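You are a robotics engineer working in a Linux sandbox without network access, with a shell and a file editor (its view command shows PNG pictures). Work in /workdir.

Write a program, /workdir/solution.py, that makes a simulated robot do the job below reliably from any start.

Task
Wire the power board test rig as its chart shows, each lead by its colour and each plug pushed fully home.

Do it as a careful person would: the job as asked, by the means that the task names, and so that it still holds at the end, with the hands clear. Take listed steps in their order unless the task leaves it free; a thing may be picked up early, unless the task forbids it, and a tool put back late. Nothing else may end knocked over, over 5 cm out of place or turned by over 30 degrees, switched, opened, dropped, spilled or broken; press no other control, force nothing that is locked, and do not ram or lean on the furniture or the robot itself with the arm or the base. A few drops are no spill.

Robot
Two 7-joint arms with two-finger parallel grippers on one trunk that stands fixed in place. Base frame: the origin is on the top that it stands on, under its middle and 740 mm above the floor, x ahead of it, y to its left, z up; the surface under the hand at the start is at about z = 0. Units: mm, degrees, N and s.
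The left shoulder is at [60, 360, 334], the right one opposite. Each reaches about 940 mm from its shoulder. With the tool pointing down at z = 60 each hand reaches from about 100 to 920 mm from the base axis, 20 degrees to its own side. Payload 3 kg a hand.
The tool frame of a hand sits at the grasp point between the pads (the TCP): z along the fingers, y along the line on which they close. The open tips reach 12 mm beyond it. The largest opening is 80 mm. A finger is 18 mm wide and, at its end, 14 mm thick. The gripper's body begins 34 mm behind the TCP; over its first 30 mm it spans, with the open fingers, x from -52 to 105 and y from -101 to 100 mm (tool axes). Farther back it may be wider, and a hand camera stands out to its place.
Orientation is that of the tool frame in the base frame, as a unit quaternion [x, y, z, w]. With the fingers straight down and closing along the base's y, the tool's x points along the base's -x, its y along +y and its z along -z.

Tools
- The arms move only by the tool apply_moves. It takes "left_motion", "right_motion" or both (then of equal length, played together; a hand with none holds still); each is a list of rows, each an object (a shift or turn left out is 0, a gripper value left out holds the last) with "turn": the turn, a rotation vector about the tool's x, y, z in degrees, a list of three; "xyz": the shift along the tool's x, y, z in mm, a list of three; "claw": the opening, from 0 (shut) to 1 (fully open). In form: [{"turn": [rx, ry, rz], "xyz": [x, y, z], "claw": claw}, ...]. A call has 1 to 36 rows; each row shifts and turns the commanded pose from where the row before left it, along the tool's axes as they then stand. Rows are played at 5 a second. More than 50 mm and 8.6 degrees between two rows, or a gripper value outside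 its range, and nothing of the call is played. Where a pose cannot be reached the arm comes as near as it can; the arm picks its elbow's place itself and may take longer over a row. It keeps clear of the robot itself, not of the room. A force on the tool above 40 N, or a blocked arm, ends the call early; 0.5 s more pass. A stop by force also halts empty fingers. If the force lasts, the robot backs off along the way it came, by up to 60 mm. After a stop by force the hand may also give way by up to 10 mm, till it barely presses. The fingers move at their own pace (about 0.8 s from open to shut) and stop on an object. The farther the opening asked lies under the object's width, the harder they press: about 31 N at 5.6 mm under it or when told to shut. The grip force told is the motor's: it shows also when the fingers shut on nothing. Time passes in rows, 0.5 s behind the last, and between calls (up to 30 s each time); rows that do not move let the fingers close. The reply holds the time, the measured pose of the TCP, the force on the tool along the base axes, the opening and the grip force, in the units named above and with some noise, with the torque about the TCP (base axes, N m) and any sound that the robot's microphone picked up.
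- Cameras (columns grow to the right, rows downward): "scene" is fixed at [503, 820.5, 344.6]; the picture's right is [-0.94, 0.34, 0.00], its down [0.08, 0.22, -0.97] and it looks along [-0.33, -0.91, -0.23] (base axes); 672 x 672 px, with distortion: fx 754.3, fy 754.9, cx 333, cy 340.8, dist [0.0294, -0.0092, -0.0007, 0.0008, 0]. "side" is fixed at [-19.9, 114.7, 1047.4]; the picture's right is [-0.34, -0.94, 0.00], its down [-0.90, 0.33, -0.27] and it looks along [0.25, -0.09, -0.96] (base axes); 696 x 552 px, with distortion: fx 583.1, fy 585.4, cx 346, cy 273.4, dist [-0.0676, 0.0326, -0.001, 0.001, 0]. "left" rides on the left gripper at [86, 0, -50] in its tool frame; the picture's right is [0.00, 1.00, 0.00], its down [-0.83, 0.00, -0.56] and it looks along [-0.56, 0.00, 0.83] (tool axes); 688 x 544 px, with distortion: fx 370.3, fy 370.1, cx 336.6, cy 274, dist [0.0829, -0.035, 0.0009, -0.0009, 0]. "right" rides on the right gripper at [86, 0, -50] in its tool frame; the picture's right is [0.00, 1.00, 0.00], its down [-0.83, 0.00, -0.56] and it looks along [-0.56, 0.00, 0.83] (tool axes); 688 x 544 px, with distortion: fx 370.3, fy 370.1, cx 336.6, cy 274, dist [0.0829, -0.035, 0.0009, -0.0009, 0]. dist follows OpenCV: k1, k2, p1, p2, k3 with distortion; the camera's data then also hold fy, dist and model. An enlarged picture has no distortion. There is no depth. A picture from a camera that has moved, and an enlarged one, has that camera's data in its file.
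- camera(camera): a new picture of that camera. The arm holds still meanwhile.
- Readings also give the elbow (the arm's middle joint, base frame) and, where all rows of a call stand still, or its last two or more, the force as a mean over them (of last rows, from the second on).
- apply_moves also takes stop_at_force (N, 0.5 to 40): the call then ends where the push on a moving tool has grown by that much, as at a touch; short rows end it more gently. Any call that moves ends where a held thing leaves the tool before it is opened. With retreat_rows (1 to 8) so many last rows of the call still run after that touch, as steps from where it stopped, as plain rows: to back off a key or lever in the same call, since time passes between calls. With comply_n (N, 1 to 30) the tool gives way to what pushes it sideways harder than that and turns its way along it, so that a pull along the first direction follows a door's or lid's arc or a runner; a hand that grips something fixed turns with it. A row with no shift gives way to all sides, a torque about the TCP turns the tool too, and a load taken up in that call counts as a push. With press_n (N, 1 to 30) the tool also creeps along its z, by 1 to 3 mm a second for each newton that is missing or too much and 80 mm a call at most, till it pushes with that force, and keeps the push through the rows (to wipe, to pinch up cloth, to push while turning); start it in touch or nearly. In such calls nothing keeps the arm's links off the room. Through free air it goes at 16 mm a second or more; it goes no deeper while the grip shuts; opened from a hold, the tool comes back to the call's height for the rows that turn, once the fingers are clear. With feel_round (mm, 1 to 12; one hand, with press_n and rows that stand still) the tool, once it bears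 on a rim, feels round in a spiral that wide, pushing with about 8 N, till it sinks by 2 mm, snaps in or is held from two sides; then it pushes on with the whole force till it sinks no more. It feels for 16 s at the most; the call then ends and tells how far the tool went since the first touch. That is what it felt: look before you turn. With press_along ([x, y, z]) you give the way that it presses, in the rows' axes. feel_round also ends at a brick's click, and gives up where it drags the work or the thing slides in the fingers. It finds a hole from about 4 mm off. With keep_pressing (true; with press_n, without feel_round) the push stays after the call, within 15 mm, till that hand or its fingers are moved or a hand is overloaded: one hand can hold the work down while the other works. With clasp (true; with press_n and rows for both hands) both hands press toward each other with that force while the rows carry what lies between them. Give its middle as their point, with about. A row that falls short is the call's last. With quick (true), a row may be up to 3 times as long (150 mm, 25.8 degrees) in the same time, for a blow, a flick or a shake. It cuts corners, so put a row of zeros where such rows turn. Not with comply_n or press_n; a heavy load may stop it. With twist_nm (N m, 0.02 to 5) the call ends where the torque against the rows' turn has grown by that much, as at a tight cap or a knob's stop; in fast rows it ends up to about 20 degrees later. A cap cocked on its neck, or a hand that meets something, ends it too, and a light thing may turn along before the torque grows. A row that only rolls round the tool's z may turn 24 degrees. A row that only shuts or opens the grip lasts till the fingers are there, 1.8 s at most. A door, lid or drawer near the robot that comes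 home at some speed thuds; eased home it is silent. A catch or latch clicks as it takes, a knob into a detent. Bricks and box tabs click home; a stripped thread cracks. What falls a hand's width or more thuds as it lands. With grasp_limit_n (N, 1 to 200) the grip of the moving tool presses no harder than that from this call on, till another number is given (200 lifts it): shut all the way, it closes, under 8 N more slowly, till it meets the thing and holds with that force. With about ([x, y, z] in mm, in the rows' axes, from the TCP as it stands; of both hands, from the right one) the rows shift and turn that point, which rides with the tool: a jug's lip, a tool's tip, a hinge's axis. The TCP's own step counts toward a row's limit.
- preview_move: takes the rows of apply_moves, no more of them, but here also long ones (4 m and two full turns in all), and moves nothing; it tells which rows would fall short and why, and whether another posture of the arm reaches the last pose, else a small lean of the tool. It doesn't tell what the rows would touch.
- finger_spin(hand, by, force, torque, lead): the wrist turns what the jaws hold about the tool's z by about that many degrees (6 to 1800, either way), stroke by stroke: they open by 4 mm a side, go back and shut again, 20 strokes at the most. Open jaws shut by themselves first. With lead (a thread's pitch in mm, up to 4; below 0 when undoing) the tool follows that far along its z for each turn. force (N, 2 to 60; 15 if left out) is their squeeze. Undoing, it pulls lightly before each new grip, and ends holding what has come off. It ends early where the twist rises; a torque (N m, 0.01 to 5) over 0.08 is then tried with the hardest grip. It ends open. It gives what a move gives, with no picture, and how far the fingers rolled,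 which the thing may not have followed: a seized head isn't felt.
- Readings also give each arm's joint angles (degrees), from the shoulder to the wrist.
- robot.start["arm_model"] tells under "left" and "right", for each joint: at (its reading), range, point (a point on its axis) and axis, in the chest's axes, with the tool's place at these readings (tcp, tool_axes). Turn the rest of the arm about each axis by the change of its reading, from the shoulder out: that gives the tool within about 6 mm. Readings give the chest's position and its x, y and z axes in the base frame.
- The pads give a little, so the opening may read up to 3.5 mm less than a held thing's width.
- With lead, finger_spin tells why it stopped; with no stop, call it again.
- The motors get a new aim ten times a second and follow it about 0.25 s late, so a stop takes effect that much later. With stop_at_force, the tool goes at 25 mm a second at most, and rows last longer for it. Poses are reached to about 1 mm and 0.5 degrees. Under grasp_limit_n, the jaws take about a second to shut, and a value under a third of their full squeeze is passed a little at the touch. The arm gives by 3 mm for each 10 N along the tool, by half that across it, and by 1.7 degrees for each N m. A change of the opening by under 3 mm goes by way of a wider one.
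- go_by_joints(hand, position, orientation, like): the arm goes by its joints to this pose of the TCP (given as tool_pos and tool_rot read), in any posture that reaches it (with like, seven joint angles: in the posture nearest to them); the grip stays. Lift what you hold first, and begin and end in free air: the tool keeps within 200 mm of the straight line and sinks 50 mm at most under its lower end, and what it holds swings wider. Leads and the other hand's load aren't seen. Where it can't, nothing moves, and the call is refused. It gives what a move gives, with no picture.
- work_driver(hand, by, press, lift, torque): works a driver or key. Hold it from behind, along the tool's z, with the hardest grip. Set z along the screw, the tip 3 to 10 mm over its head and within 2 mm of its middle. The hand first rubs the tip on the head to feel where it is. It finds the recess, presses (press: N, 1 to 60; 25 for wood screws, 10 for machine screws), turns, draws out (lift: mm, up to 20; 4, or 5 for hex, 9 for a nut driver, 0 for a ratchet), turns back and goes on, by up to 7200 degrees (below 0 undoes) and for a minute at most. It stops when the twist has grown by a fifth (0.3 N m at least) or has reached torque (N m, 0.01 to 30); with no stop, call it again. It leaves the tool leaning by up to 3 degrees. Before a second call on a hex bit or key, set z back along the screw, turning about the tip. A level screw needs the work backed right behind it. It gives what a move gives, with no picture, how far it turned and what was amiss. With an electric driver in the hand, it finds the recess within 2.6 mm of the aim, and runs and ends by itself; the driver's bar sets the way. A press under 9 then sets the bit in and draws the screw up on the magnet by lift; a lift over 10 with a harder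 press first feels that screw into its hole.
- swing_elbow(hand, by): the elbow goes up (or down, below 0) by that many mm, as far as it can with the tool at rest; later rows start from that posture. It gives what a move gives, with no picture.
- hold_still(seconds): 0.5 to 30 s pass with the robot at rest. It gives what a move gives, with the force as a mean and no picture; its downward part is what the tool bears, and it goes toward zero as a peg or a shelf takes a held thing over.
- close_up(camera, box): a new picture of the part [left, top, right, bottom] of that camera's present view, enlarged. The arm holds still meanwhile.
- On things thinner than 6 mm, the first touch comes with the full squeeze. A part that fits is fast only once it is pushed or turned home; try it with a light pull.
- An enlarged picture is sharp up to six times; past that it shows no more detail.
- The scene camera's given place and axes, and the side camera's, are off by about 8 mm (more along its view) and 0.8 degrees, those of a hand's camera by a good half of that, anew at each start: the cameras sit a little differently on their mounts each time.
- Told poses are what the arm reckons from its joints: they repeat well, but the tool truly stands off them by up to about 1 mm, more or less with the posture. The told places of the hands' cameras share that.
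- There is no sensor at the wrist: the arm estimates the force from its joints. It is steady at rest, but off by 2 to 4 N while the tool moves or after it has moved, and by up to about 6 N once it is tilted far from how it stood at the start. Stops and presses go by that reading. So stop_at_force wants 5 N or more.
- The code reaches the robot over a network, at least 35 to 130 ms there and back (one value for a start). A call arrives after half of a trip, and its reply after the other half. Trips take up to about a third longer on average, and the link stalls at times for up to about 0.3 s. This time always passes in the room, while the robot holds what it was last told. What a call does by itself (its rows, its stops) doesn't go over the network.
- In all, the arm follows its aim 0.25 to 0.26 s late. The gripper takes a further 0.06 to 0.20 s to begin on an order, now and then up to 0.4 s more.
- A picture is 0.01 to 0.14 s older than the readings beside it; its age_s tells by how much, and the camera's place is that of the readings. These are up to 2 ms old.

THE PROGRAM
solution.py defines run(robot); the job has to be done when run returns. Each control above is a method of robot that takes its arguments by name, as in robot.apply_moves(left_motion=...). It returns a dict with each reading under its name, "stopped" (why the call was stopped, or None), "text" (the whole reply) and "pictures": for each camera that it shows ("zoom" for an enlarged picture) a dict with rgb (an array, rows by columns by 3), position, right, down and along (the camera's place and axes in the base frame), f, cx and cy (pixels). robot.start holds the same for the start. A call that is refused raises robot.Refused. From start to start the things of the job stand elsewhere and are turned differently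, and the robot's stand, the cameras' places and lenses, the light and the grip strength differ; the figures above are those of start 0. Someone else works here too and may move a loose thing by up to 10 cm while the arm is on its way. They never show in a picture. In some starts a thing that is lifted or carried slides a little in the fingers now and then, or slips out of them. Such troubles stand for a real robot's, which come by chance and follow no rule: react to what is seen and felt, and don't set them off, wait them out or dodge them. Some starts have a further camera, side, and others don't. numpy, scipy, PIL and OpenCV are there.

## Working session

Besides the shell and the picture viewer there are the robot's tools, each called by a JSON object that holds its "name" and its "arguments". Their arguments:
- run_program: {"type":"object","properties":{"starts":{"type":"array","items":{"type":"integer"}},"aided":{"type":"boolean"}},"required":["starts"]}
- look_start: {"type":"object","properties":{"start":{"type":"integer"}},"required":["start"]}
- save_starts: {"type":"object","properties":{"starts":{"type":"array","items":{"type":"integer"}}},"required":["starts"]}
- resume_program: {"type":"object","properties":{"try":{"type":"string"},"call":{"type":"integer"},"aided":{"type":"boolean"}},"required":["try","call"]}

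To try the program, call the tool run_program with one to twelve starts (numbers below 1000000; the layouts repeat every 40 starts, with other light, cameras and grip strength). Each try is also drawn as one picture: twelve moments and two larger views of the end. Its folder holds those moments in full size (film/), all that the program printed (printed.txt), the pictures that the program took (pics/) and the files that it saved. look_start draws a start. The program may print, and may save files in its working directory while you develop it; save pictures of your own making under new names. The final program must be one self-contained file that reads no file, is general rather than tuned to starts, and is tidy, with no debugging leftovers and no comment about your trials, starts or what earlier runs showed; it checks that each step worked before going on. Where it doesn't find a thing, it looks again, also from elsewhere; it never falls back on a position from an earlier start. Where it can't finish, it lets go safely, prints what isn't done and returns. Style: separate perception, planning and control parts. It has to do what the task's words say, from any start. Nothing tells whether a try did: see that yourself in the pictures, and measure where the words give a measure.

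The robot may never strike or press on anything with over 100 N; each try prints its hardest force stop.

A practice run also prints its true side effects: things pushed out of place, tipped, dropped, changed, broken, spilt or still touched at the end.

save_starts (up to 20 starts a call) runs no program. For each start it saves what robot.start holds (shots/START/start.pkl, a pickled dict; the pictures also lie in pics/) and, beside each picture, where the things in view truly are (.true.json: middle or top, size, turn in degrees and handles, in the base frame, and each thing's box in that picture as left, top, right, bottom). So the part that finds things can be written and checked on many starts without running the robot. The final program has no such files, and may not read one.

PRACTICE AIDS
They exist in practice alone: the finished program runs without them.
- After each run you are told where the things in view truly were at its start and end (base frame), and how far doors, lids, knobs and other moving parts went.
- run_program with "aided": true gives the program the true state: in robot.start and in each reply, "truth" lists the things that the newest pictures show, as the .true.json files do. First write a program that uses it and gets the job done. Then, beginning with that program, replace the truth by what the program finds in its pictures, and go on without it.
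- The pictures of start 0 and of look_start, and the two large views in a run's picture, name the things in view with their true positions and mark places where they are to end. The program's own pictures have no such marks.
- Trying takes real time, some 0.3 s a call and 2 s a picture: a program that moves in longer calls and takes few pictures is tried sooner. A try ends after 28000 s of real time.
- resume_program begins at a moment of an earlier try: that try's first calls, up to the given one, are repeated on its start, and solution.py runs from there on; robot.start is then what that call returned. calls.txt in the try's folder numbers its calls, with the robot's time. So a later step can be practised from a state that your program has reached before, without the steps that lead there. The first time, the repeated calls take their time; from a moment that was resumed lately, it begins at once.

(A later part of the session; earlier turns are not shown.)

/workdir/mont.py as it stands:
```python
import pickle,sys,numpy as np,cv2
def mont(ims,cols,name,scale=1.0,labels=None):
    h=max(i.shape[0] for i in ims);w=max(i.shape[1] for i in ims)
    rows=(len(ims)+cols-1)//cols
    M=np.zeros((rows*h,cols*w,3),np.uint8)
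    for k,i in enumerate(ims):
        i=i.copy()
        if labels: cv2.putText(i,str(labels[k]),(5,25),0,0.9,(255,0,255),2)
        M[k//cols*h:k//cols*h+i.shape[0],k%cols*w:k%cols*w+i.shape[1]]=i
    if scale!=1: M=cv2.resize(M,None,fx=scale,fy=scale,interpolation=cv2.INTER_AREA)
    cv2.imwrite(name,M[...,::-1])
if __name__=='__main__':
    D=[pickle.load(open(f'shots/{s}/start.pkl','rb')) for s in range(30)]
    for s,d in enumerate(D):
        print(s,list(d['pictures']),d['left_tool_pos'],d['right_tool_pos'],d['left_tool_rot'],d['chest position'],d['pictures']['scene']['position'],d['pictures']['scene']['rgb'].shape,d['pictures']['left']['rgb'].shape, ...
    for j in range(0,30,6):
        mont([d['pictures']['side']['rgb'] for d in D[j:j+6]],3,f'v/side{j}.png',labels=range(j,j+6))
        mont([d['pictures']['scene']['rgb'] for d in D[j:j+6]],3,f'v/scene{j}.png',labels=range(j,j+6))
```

View /workdir/v/side0.png

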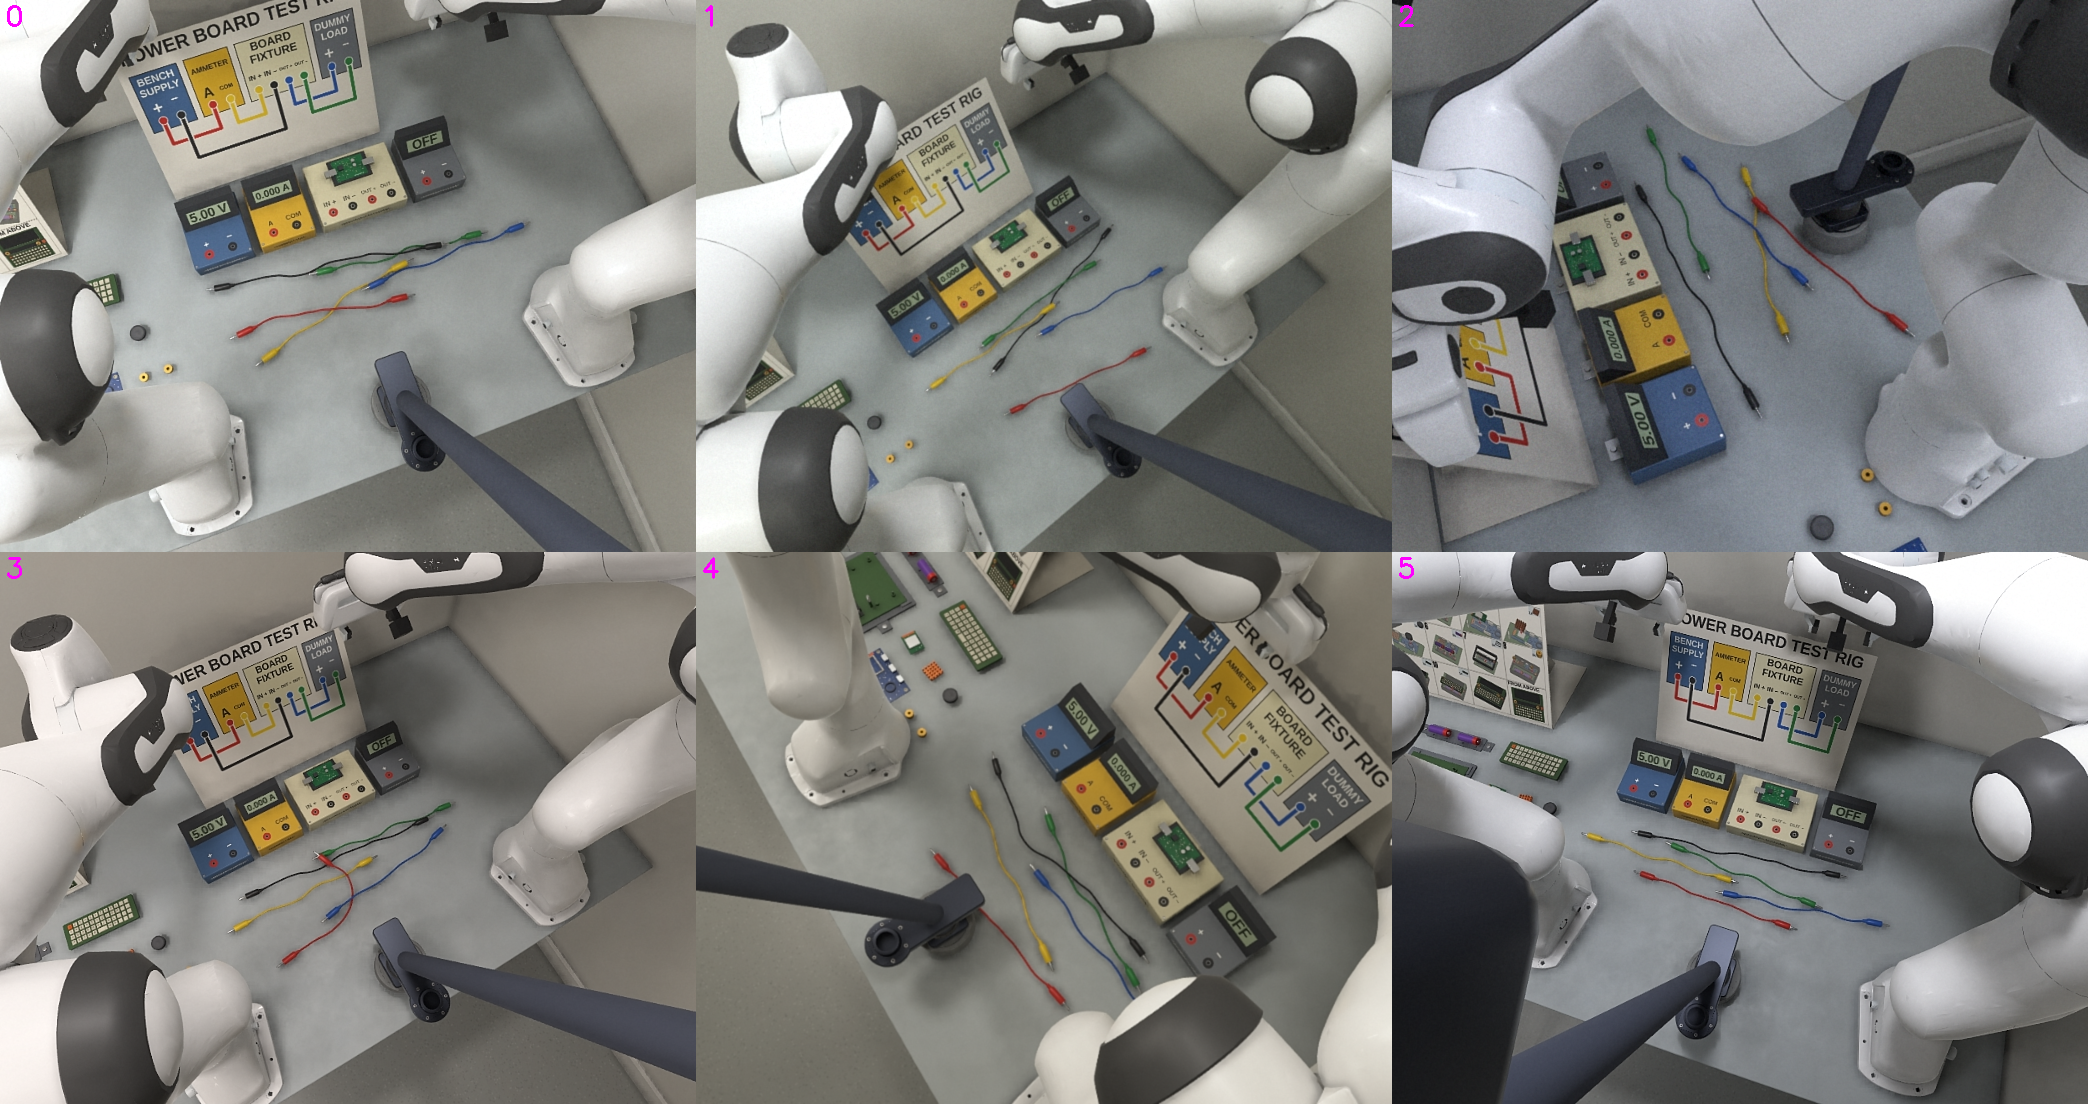

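View /workdir/v/side6.png

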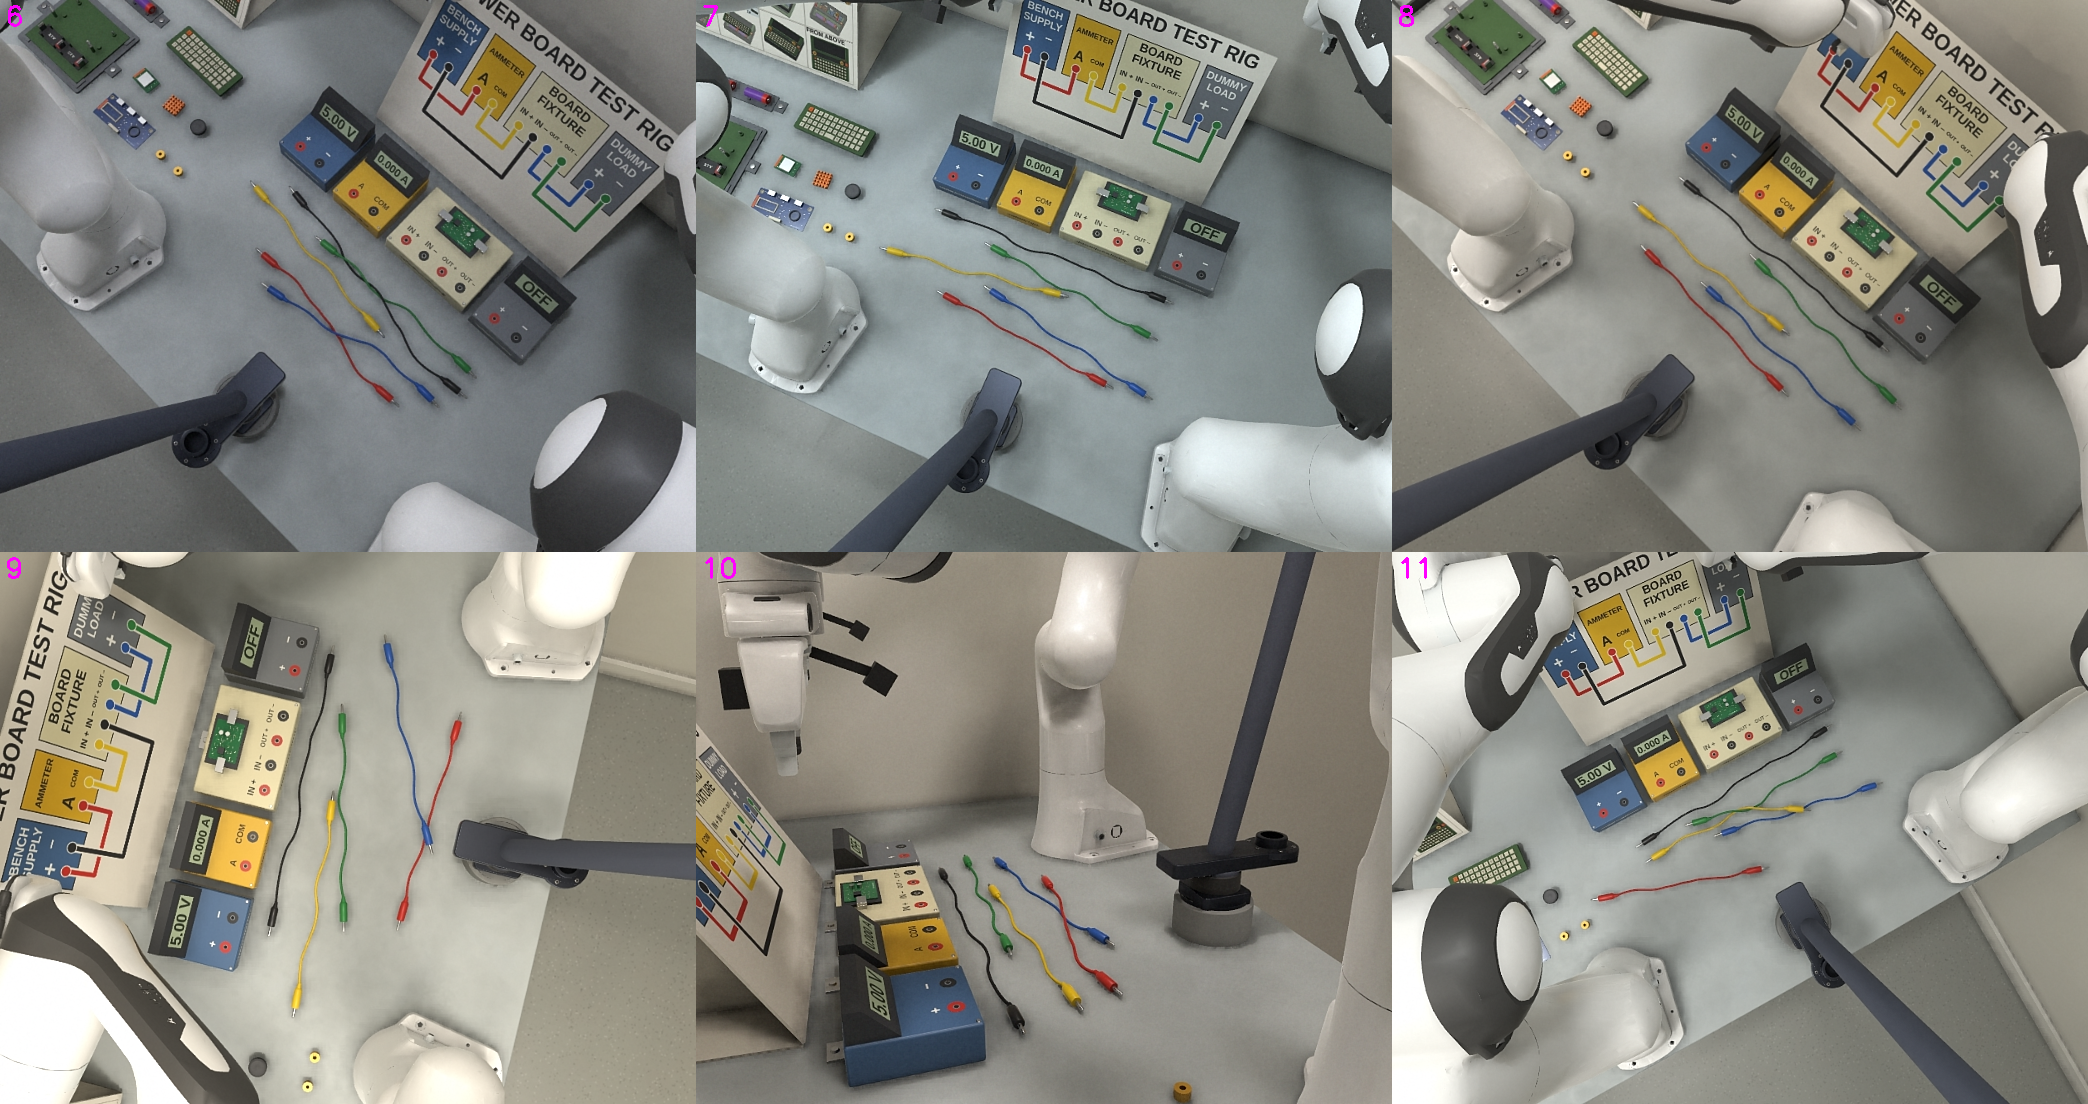

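```bash
cd /workdir; cat > truth.py <<'E'
import json,glob
def truth(s):
    T={}
    for f in glob.glob(f'shots/{s}/pics/*.true.json'):
        for t in json.load(open(f))['things']:
            T[(t['name'],tuple(t['centre']))]=t
    return list(T.values())
if __name__=='__main__':
    names=set()
    for s in range(30):
        T=truth(s)
        out=f'{s:2d} '
        for c in 'red yellow black blue green'.split():
            out+=c[:3]+':'+' '.join('%d,%d,%d/%d'%(*t['centre'],t['tilt']) for t in T if t['name']==c+' banana plug').replace('/90','')+'  '
        out+=str([(t['centre'],t['yaw']) for t in T if t['name']=='wiring chart'])
        print(out)
        names|={t['name'] for t in T}
    print(names)
E
python3 truth.py; python3 - <<'E'
import pickle
from mont import mont
D=[pickle.load(open(f'shots/{s}/start.pkl','rb')) for s in range(30)]
mont([d['pictures']['side']['rgb'] for d in D[12:30]],5,'v/a.png',0.6,labels=range(12,30))
E
```

```text
 0 red:209,224,6 173,-74,6  yel:152,195,6 232,-97,6  bla:304,239,6 243,-170,9  blu:213,-30,6 226,-333,6  gre:269,52,6 240,-250,6  [([596.0, 57.0, 133.0], -90.0)]
 1 red:118,106,6 48,-190,6  yel:262,209,6 247,-94,10/92  bla:212,83,6 313,-318,6  blu:212,-47,6 164,-347,6  gre:270,69,6 270,-235,6  [([595.0, -28.0, 133.0], -88.0)]
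 2 red:-6,195,6 93,-91,9/93  yel:150,136,6 85,-160,6  bla:233,222,6 257,-192,6  blu:89,71,6 165,-223,6  gre:214,-7,6 200,-310,6  [([545.0, 37.0, 133.0], -91.0)]
 3 red:118,189,6/89 269,28,16/103  yel:224,247,6 218,-57,6  bla:273,198,6 239,-214,6  blu:155,71,6/85 200,-228,6  gre:277,25,6 243,-277,6  [([598.0, -9.0, 133.0], -89.0)]
 4 red:49,100,6 90,-201,6  yel:157,163,6 109,-137,6  bla:220,194,6 238,-211,6  blu:172,-15,6 195,-318,6  gre:241,57,6 203,-244,6  [([551.0, -36.0, 133.0], -90.0)]
 5 red:147,200,6 133,-103,6  yel:192,338,6 189,34,6  bla:229,239,6 264,-173,6  blu:160,28,6 191,-275,6  gre:224,162,6 191,-140,6  [([548.0, 84.0, 133.0], -91.0)]
 6 red:189,149,6 160,-151,6  yel:262,241,6 227,-61,6  bla:300,186,6 241,-219,6  blu:156,101,6 204,-197,6  gre:271,93,6/87 277,-210,6  [([594.0, -19.0, 133.0], -91.0)]
 7 red:162,157,6 129,-145,6  yel:199,285,6 241,-16,6  bla:301,225,6 303,-189,6  blu:200,85,6 139,-213,6  gre:274,116,6 234,-185,6  [([593.0, 11.0, 133.0], -91.0)]
 8 red:166,181,6 153,-122,6  yel:212,245,6 225,-58,6  bla:298,220,6 315,-194,6  blu:191,64,6 192,-240,6  gre:280,37,6 261,-267,6  [([589.0, -7.0, 133.0], -93.0)]
 9 red:115,129,6 98,-175,6  yel:239,294,6 258,-10,6  bla:304,184,6 314,-230,6  blu:102,7,10/92 231,-268,6  gre:199,151,6 274,-144,6  [([591.0, 0.0, 133.0], -90.0)]
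10 red:181,89,6 157,-210,6  yel:229,102,6 242,-202,6  bla:296,120,6 301,-293,6  blu:147,-12,6 205,-310,6  gre:265,-31,6 254,-335,6  [([587.0, -121.0, 133.0], -92.0)]
11 red:222,314,6 128,25,6  yel:244,187,6 191,-103,9/89  bla:279,190,6 307,-223,6  blu:221,46,6 163,-253,6  gre:265,87,6/88 252,-214,6  [([593.0, -6.0, 133.0], -92.0)]
12 red:58,160,6 136,-134,6  yel:221,229,6 239,-74,6  bla:308,180,6 315,-233,6  blu:192,74,6 202,-229,6  gre:282,-16,6 247,-318,6  [([592.0, -10.0, 133.0], -92.0)]
13 red:198,324,6 114,33,6/87  yel:126,194,6 158,-108,6  bla:313,325,6 296,-89,6  blu:220,114,6 176,-187,6  gre:278,41,6 227,-259,6  [([586.0, 65.0, 133.0], -87.0)]
14 red:113,183,6 196,-108,6/88  yel:242,258,6 232,-46,6  bla:309,163,6 304,-251,6  blu:155,93,6 176,-210,6  gre:283,11,6 219,-286,6  [([593.0, 30.0, 133.0], -90.0)]
15 red:208,205,6 177,-97,6/88  yel:213,42,6 120,-247,6  bla:273,160,6 309,-252,6  blu:116,-94,6/88 234,-374,6  gre:268,-32,6 305,-333,6  [([596.0, -160.0, 133.0], -91.0)]
16 red:151,258,6 159,-45,6  yel:246,157,6 145,-130,6  bla:303,239,6 303,-175,6  blu:208,8,6 177,-294,6  gre:273,54,6 295,-249,6  [([596.0, -14.0, 133.0], -92.0)]
17 red:113,187,6 93,-116,6  yel:252,267,6 228,-36,6  bla:300,178,6 303,-236,6  blu:202,45,6 121,-248,6  gre:264,37,6 200,-260,6  [([593.0, 65.0, 133.0], -88.0)]
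18 red:218,148,6 236,-155,6  yel:323,289,6 242,-4,6  bla:273,207,6/88 305,-205,6  blu:217,75,6 188,-228,6  gre:266,35,6 234,-267,6  [([602.0, 25.0, 133.0], -90.0)]
19 red:88,147,6 59,-156,6  yel:218,219,6 195,-84,6  bla:256,196,6 253,-217,6  blu:140,-29,6 199,-328,6  gre:170,127,6 185,-177,6  [([541.0, 0.0, 133.0], -90.0)]
20 red:101,205,6 138,-97,6  yel:270,134,6 182,-157,6  bla:309,225,6 309,-188,6  blu:225,-63,6 322,-350,6  gre:280,39,6 274,-265,6/88  [([603.0, 41.0, 133.0], -90.0)]
21 red:137,225,6 96,-76,6  yel:243,223,6 182,-75,6  bla:300,268,6 294,-146,6  blu:208,139,6/87 236,-164,6/89  gre:267,57,6 209,-242,6  [([602.0, -17.0, 133.0], -90.0)]
22 red:77,140,6 180,-145,9/88  yel:213,159,6 118,-127,6  bla:294,261,6 296,-153,6  blu:209,85,6 163,-216,6  gre:279,26,6 280,-278,6  [([600.0, -11.0, 133.0], -91.0)]
23 red:194,107,6 93,-179,6  yel:204,226,6 251,-74,6  bla:271,95,6 312,-316,6  blu:198,44,6 167,-258,6  gre:259,21,6 246,-281,6  [([585.0, -159.0, 133.0], -93.0)]
24 red:146,253,6 138,-51,6  yel:263,233,6 250,-71,6  bla:290,313,6 295,-101,6  blu:190,188,6 214,-115,6  gre:266,111,6 243,-192,6  [([591.0, 50.0, 133.0], -90.0)]
25 red:153,225,6 86,-72,6  yel:211,253,6 242,-50,6  bla:249,244,6 310,-166,6  blu:146,112,6 259,-169,6  gre:255,52,6 222,-249,6  [([595.0, 14.0, 133.0], -90.0)]
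26 red:124,209,6 143,-94,6  yel:235,171,6 188,-129,6  bla:289,261,6 297,-153,6  blu:152,91,6 187,-211,6  gre:277,2,6 213,-296,6  [([586.0, -14.0, 133.0], -92.0)]
27 red:145,155,6 130,-148,6  yel:208,108,6 236,-194,6  bla:279,110,6 241,-302,6  blu:191,-28,6 198,-332,6  gre:285,-59,6 340,-358,6  [([593.0, 13.0, 133.0], -88.0)]
28 red:47,178,6 107,-120,6  yel:189,264,6 173,-39,6  bla:231,227,6 194,-185,6  blu:162,50,6 165,-254,6  gre:227,87,6 256,-216,6  [([539.0, 6.0, 133.0], -87.0)]
29 red:176,34,6 145,-269,6  yel:241,177,6 226,-127,6  bla:308,156,6 226,-247,6  blu:281,49,6 244,-252,6  gre:284,-28,6 308,-330,6  [([592.0, -86.0, 133.0], -88.0)]
{'yellow banana plug', 'red banana plug', 'red test lead', 'blue test lead', 'green banana plug', 'yellow test lead', 'wiring chart', 'green test lead', 'black test lead', 'black banana plug', 'blue banana plug'}
```

View /workdir/v/a.png

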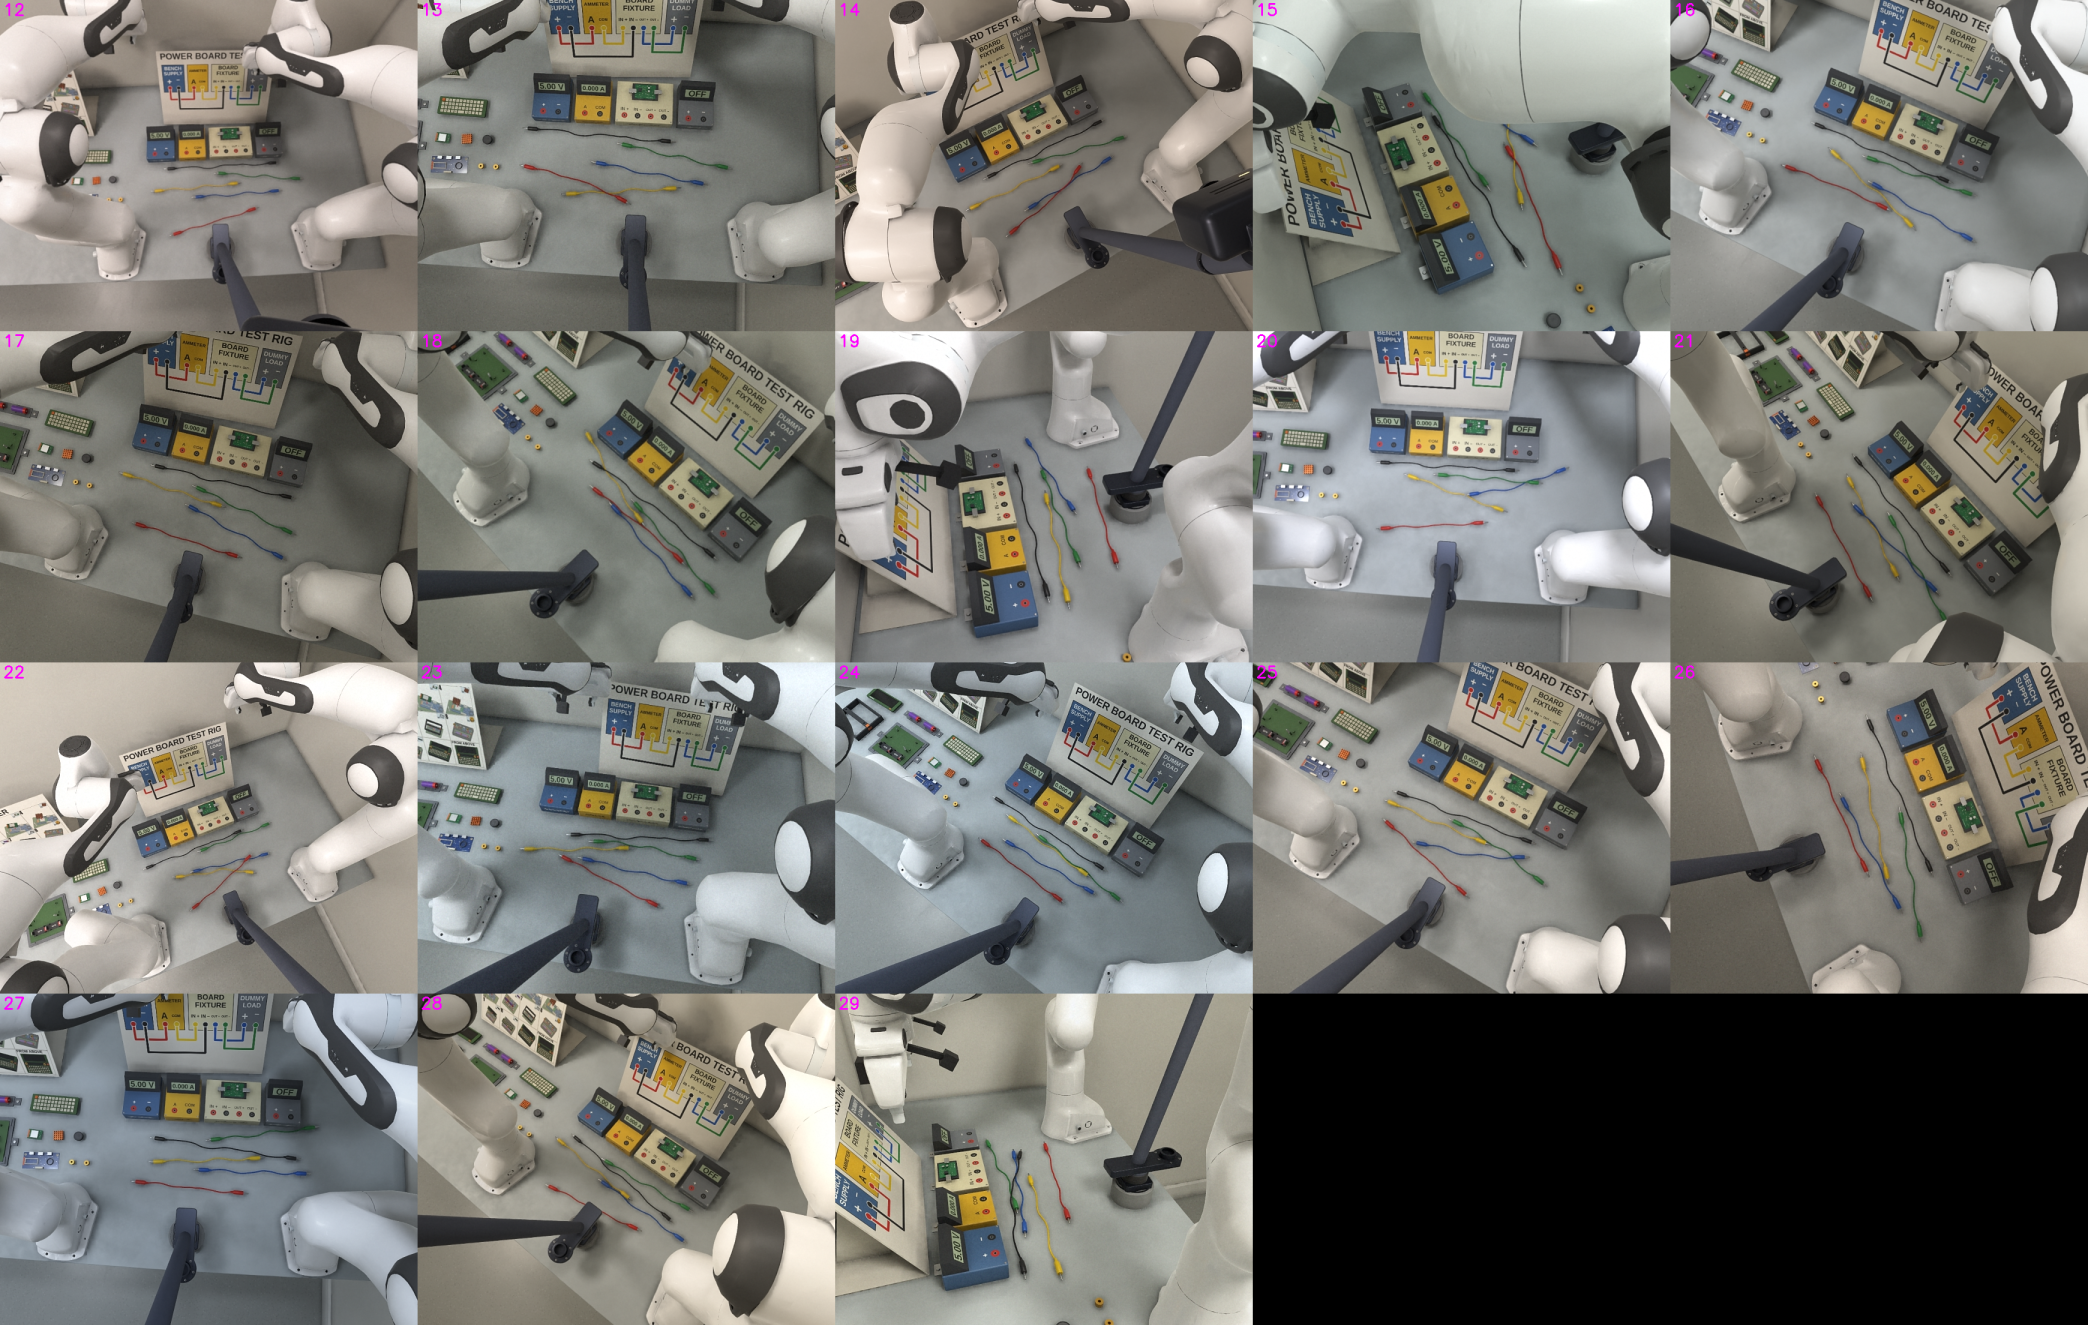

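```bash
cd /workdir; cat > xlib.py <<'E'
import numpy as np, cv2, pickle, time, os
from scipy.spatial.transform import Rotation as Rot
np.set_printoptions(precision=2, suppress=True, linewidth=160)
def unit(v):
    v=np.asarray(v,float); return v/np.linalg.norm(v)
def frame(z,x):
    z=unit(z); x=np.asarray(x,float); x=unit(x-z*(x@z)); return np.c_[x,np.cross(z,x),z]
def rot(axis,deg): return Rot.from_rotvec(unit(axis)*np.radians(deg)).as_matrix()
DOWN=frame([0,0,-1],[-1,0,0])
class X:
    def __init__(s,robot):
        s.r=robot; s.last=robot.start; s.n=0
    def pose(s,h):
        return np.array(s.last[h+'_tool_pos']),Rot.from_quat(s.last[h+'_tool_rot']).as_matrix()
    def rows(s,h,p,R,step=40,ang=7,claw=None):
        p0,R0=s.pose(h); p=np.asarray(p,float)
        rv=Rot.from_matrix(R0.T@R).as_rotvec()
        n=max(1,int(np.ceil(max(np.linalg.norm(p-p0)/step,np.degrees(np.linalg.norm(rv))/ang))))
        out=[]
        for i in range(n):
            Ri=R0@Rot.from_rotvec(rv*i/n).as_matrix()
            r={'xyz':(Ri.T@(p-p0)/n).tolist(),'turn':np.degrees(rv/n).tolist()}
            if claw is not None: r['claw']=claw
            out.append(r)
        return out
    def call(s,name,**k):
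        t=time.time(); o=getattr(s.r,name)(**k); s.dt=time.time()-t
        if 'left_tool_pos' in o: s.last=o
        return o
    def move(s,h,p,R,step=40,ang=7,claw=None,**k):
        rows=s.rows(h,p,R,step,ang,claw)
        for i in range(0,len(rows),36):
            o=s.call('apply_moves',**{h+'_motion':rows[i:i+36]},**k)
            if o['stopped']: break
        q,Q=s.pose(h)
        print('move',h,np.array(p),'err',q-p,'%.2f'%np.degrees(Rot.from_matrix(Q.T@R).magnitude()),'stop',o['stopped'],'F',o[h+'_ft_force'],'open',o[h+'_opening'],'q',o[h+'_joint angles'],'t',o['clock'],'dt %.1f'%s.dt,list(o.get('pictures',{})))
        return o
    def save(s,o,name):
        pickle.dump(o,open(name+'.pkl','wb'))
    def cam(s,c,name):
        o=s.call('camera',camera=c); s.save(o,name); return o
    def zoom(s,c,box,name):
        o=s.call('close_up',camera=c,box=box); s.save(o,name); return o
E
cat > e1.py <<'E'
def run(robot):
    x=X(robot)
    print(os.getcwd(), os.listdir('.'), dir(robot))
    o=x.move('left',[330,200,300],DOWN); print(o['text'])
    o=x.move('left',[300,60,200],DOWN)
    o=x.cam('left','a'); print(o['text'],x.dt)
    o=x.zoom('left',[172,136,516,408],'az'); print(o['text'],x.dt,{k:(v if k!='rgb' else v.shape) for k,v in o['pictures']['zoom'].items()})
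    o=x.move('left',[200,0,300],rot([0,1,0],25)@DOWN)
    x.cam('left','b')
    o=x.move('left',[200,150,60],DOWN)
    x.cam('left','c')
    x.cam('scene','d')
    x.zoom('scene',[250,180,550,480],'dz')
    o=x.move('left',[200,200,200],DOWN,claw=0)
    x.cam('left','e')
    x.move('right',[400,-250,260],DOWN)
E
cat xlib.py e1.py > solution.py
```

```text
(no output)
```

{"name": "run_program", "arguments": {"starts": [0], "aided": true}}

```text
start 0: the program ran to its end; ended at 12 s after 13 calls; force stops 0; side effects: none; picture: runs/003_start0/film.png
truly, at the start (base frame, mm): red test lead middle [198.0, 75.0, 4.0]; red banana plug middle [209.0, 224.0, 6.0], turned 2.0 degrees; red banana plug middle [173.0, -74.0, 6.0], turned -10.0 degrees; yellow test lead middle [198.0, 51.0, 2.0]; yellow banana plug middle [152.0, 195.0, 6.0], turned 13.0 degrees; yellow banana plug middle [232.0, -97.0, 6.0], turned 2.0 degrees; black test lead middle [277.0, 34.0, 3.0]; black banana plug middle [304.0, 239.0, 6.0], turned -11.0 degrees; black banana plug middle [243.0, -170.0, 9.0], turned 170.0 degrees; blue test lead middle [222.0, -181.0, 2.0]; blue banana plug middle [213.0, -30.0, 6.0], turned 1.0 degrees; blue banana plug middle [226.0, -333.0, 6.0], turned -4.0 degrees; green test lead middle [254.0, -99.0, 2.0]; green banana plug middle [269.0, 52.0, 6.0], turned -13.0 degrees; green banana plug middle [240.0, -250.0, 6.0], turned -13.0 degrees; wiring chart middle [596.0, 57.0, 133.0], turned -90.0 degrees
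truly, at the end (base frame, mm): red test lead middle [198.0, 75.0, 4.0]; red banana plug middle [209.0, 224.0, 6.0], turned 2.0 degrees; red banana plug middle [173.0, -74.0, 6.0], turned -10.0 degrees; yellow test lead middle [198.0, 51.0, 2.0]; yellow banana plug middle [152.0, 195.0, 6.0], turned 13.0 degrees; yellow banana plug middle [232.0, -97.0, 6.0], turned 2.0 degrees; black test lead middle [277.0, 34.0, 3.0]; black banana plug middle [304.0, 239.0, 6.0], turned -11.0 degrees; black banana plug middle [243.0, -170.0, 9.0], turned 170.0 degrees; blue test lead middle [222.0, -181.0, 2.0]; blue banana plug middle [213.0, -30.0, 6.0], turned 1.0 degrees; blue banana plug middle [226.0, -333.0, 6.0], turned -4.0 degrees; green test lead middle [254.0, -99.0, 2.0]; green banana plug middle [269.0, 52.0, 6.0], turned -13.0 degrees; green banana plug middle [240.0, -250.0, 6.0], turned -13.0 degrees; brass thumb nut middle [192.0, 365.0, 6.0], turned -90.0 degrees
r/runs/003_start0 ['.link', 'solution.py', 'printed.txt', 'pics'] ['Refused', '__class__', '__delattr__', '__dict__', '__dir__', '__doc__', '__eq__', '__firstlineno__', '__format__', '__ge__', '__getattr__', '__getattribute__', '__getstate__', '__gt__', '__hash__', '__init__', '__init_subclass__', '__le__', '__lt__', '__module__', '__ne__', '__new__', '__reduce__', '__reduce_ex__', '__repr__', '__setattr__', '__sizeof__', '__static_attributes__', '__str__', '__subclasshook__', '__weakref__', '_answer', '_n', 'start']
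move left [330 200 300] err [ 0.2  0.8 -0.6] 0.11 stop None F [-0.6, 0.8, 0.0] open 80.0 q [16.5, -42.9, 13.9, 161.2, 10.7, 61.2, 21.6] t 2.2 dt 2.7 []
clock: 2.2
left_tool_pos: [330.2, 200.8, 299.4]
left_tool_rot: [0.0, 1.0, 0.0, 0.001]
left_ft_force: [-0.6, 0.8, 0.0]
left_torque: [-0.13, -0.13, -0.06]
left_opening: 80.0
left_grip_force: 0.0
left_joint angles: [16.5, -42.9, 13.9, 161.2, 10.7, 61.2, 21.6]
left_elbow: [-95.9, 384.9, 620.0]
right_tool_pos: [529.9, -289.4, 261.7]
right_tool_rot: [0.0, 1.0, 0.0, 0.0]
right_ft_force: [0.0, -0.2, 0.4]
right_torque: [0.03, -0.03, 0.03]
right_opening: 80.0
right_grip_force: 0.0
right_joint angles: [4.1, -7.1, 4.4, 138.0, 0.7, 49.1, 8.0]
right_elbow: [101.8, -350.9, 658.0]
left joints allow a turn about the tool's z of: [290.0, -130.0]
chest position: [-0.2, 0.1, 334.1]
chest axes: [[1.0, 0.0001, 0.0], [-0.0001, 1.0, 0.0], [0.0, 0.0, 1.0]]
move left [300  60 200] err [-1.1 -1.  -0.3] 0.26 stop None F [0.4, 1.7, 0.2] open 80.0 q [21.0, -17.7, 32.7, 157.1, 14.9, 39.1, 40.8] t 3.8 dt 2.4 []
taken 1.8384158611297607
2.01 times; it has an f, cx and cy of its own 1.8904063701629639 {'position': array([213.5,  59.2, 250.6]), 'right': array([ 0.,  1., -0.]), 'down': array([ 0.83, -0.  ,  0.56]), 'along': array([ 0.56, -0.  , -0.83]), 'f': 744.4, 'cx': 329.2, 'cy': 274.8, 'age_s': 0.082, 'rgb': (541, 688, 3)}
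move left [200   0 300] err [0.6 1.4 0.3] 0.53 stop None F [0.1, -0.4, -0.5] open 80.0 q [29.7, -21.3, 27.7, 142.2, 30.7, 74.7, 41.7] t 5.7 dt 2.3 []
move left [200 150  60] err [-1.6 -1.7 -0.3] 0.62 stop None F [-1.1, 0.3, 1.3] open 80.0 q [-31.7, -9.8, 109.6, 173.2, 71.8, 10.3, 6.5] t 8.8 dt 3.3 []
move left [200 200 200] err [  -1.4  -45.4 -125.6] 0.51 stop None F [0.1, 0.3, -1.2] open 0.0 q [-7.8, -35.1, 92.7, 173.7, 83.8, 35.7, 3.2] t 10.5 dt 1.6 []
move right [ 400 -250  260] err [ 0.4 -0.2 -0.3] 0.36 stop None F [0.5, -0.8, 1.5] open 80.0 q [9.4, -28.7, 8.9, 158.6, 5.4, 49.7, 13.8] t 12.2 dt 2.0 []
```

```bash
cd /workdir; ls runs/003_start0 runs/003_start0/pics; cat runs/003_start0/calls.txt | cut -c1-250; cat > vw.py <<'E'
import sys,pickle,cv2,numpy as np
from mont import mont
d=sys.argv[1]; cols=int(sys.argv[2]); ims=[]
for n in sys.argv[3:]:
    if n.endswith('.png'): ims.append(cv2.imread(f'{d}/{n}')[...,::-1])
    else: ims.append(list(pickle.load(open(f'{d}/{n}.pkl','rb'))['pictures'].values())[0]['rgb'])
mont(ims,cols,'v/a.png',labels=sys.argv[3:])
E
python3 vw.py runs/003_start0 3 a az b c d dz; python3 -c "
import pickle
print(pickle.load(open('runs/003_start0/a.pkl','rb')).keys())"
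```

```text
runs/003_start0:
a.pkl
az.pkl
b.pkl
c.pkl
calls.txt
d.pkl
dz.pkl
e.pkl
film
film.png
pics
printed.txt
solution.py

runs/003_start0/pics:
000_left.json
000_left.png
000_right.json
000_right.png
000_scene.json
000_scene.png
000_side.json
000_side.png
003_left.json
003_left.png
004_zoom.json
004_zoom.png
007_left.json
007_left.png
009_left.json
009_left.png
010_scene.json
010_scene.png
011_zoom.json
011_zoom.png
013_left.json
013_left.png
1 2.2 s apply_moves
2 3.8 s apply_moves
3 4.0 s camera
4 4.2 s close_up
5 5.7 s apply_moves
6 5.9 s camera
7 8.8 s apply_moves
8 8.9 s camera
9 9.1 s camera
10 9.2 s close_up
11 10.5 s apply_moves
12 10.7 s camera
13 12.2 s apply_moves
dict_keys(['stopped', 'text', 'taken', 'truth', 'pictures'])
```

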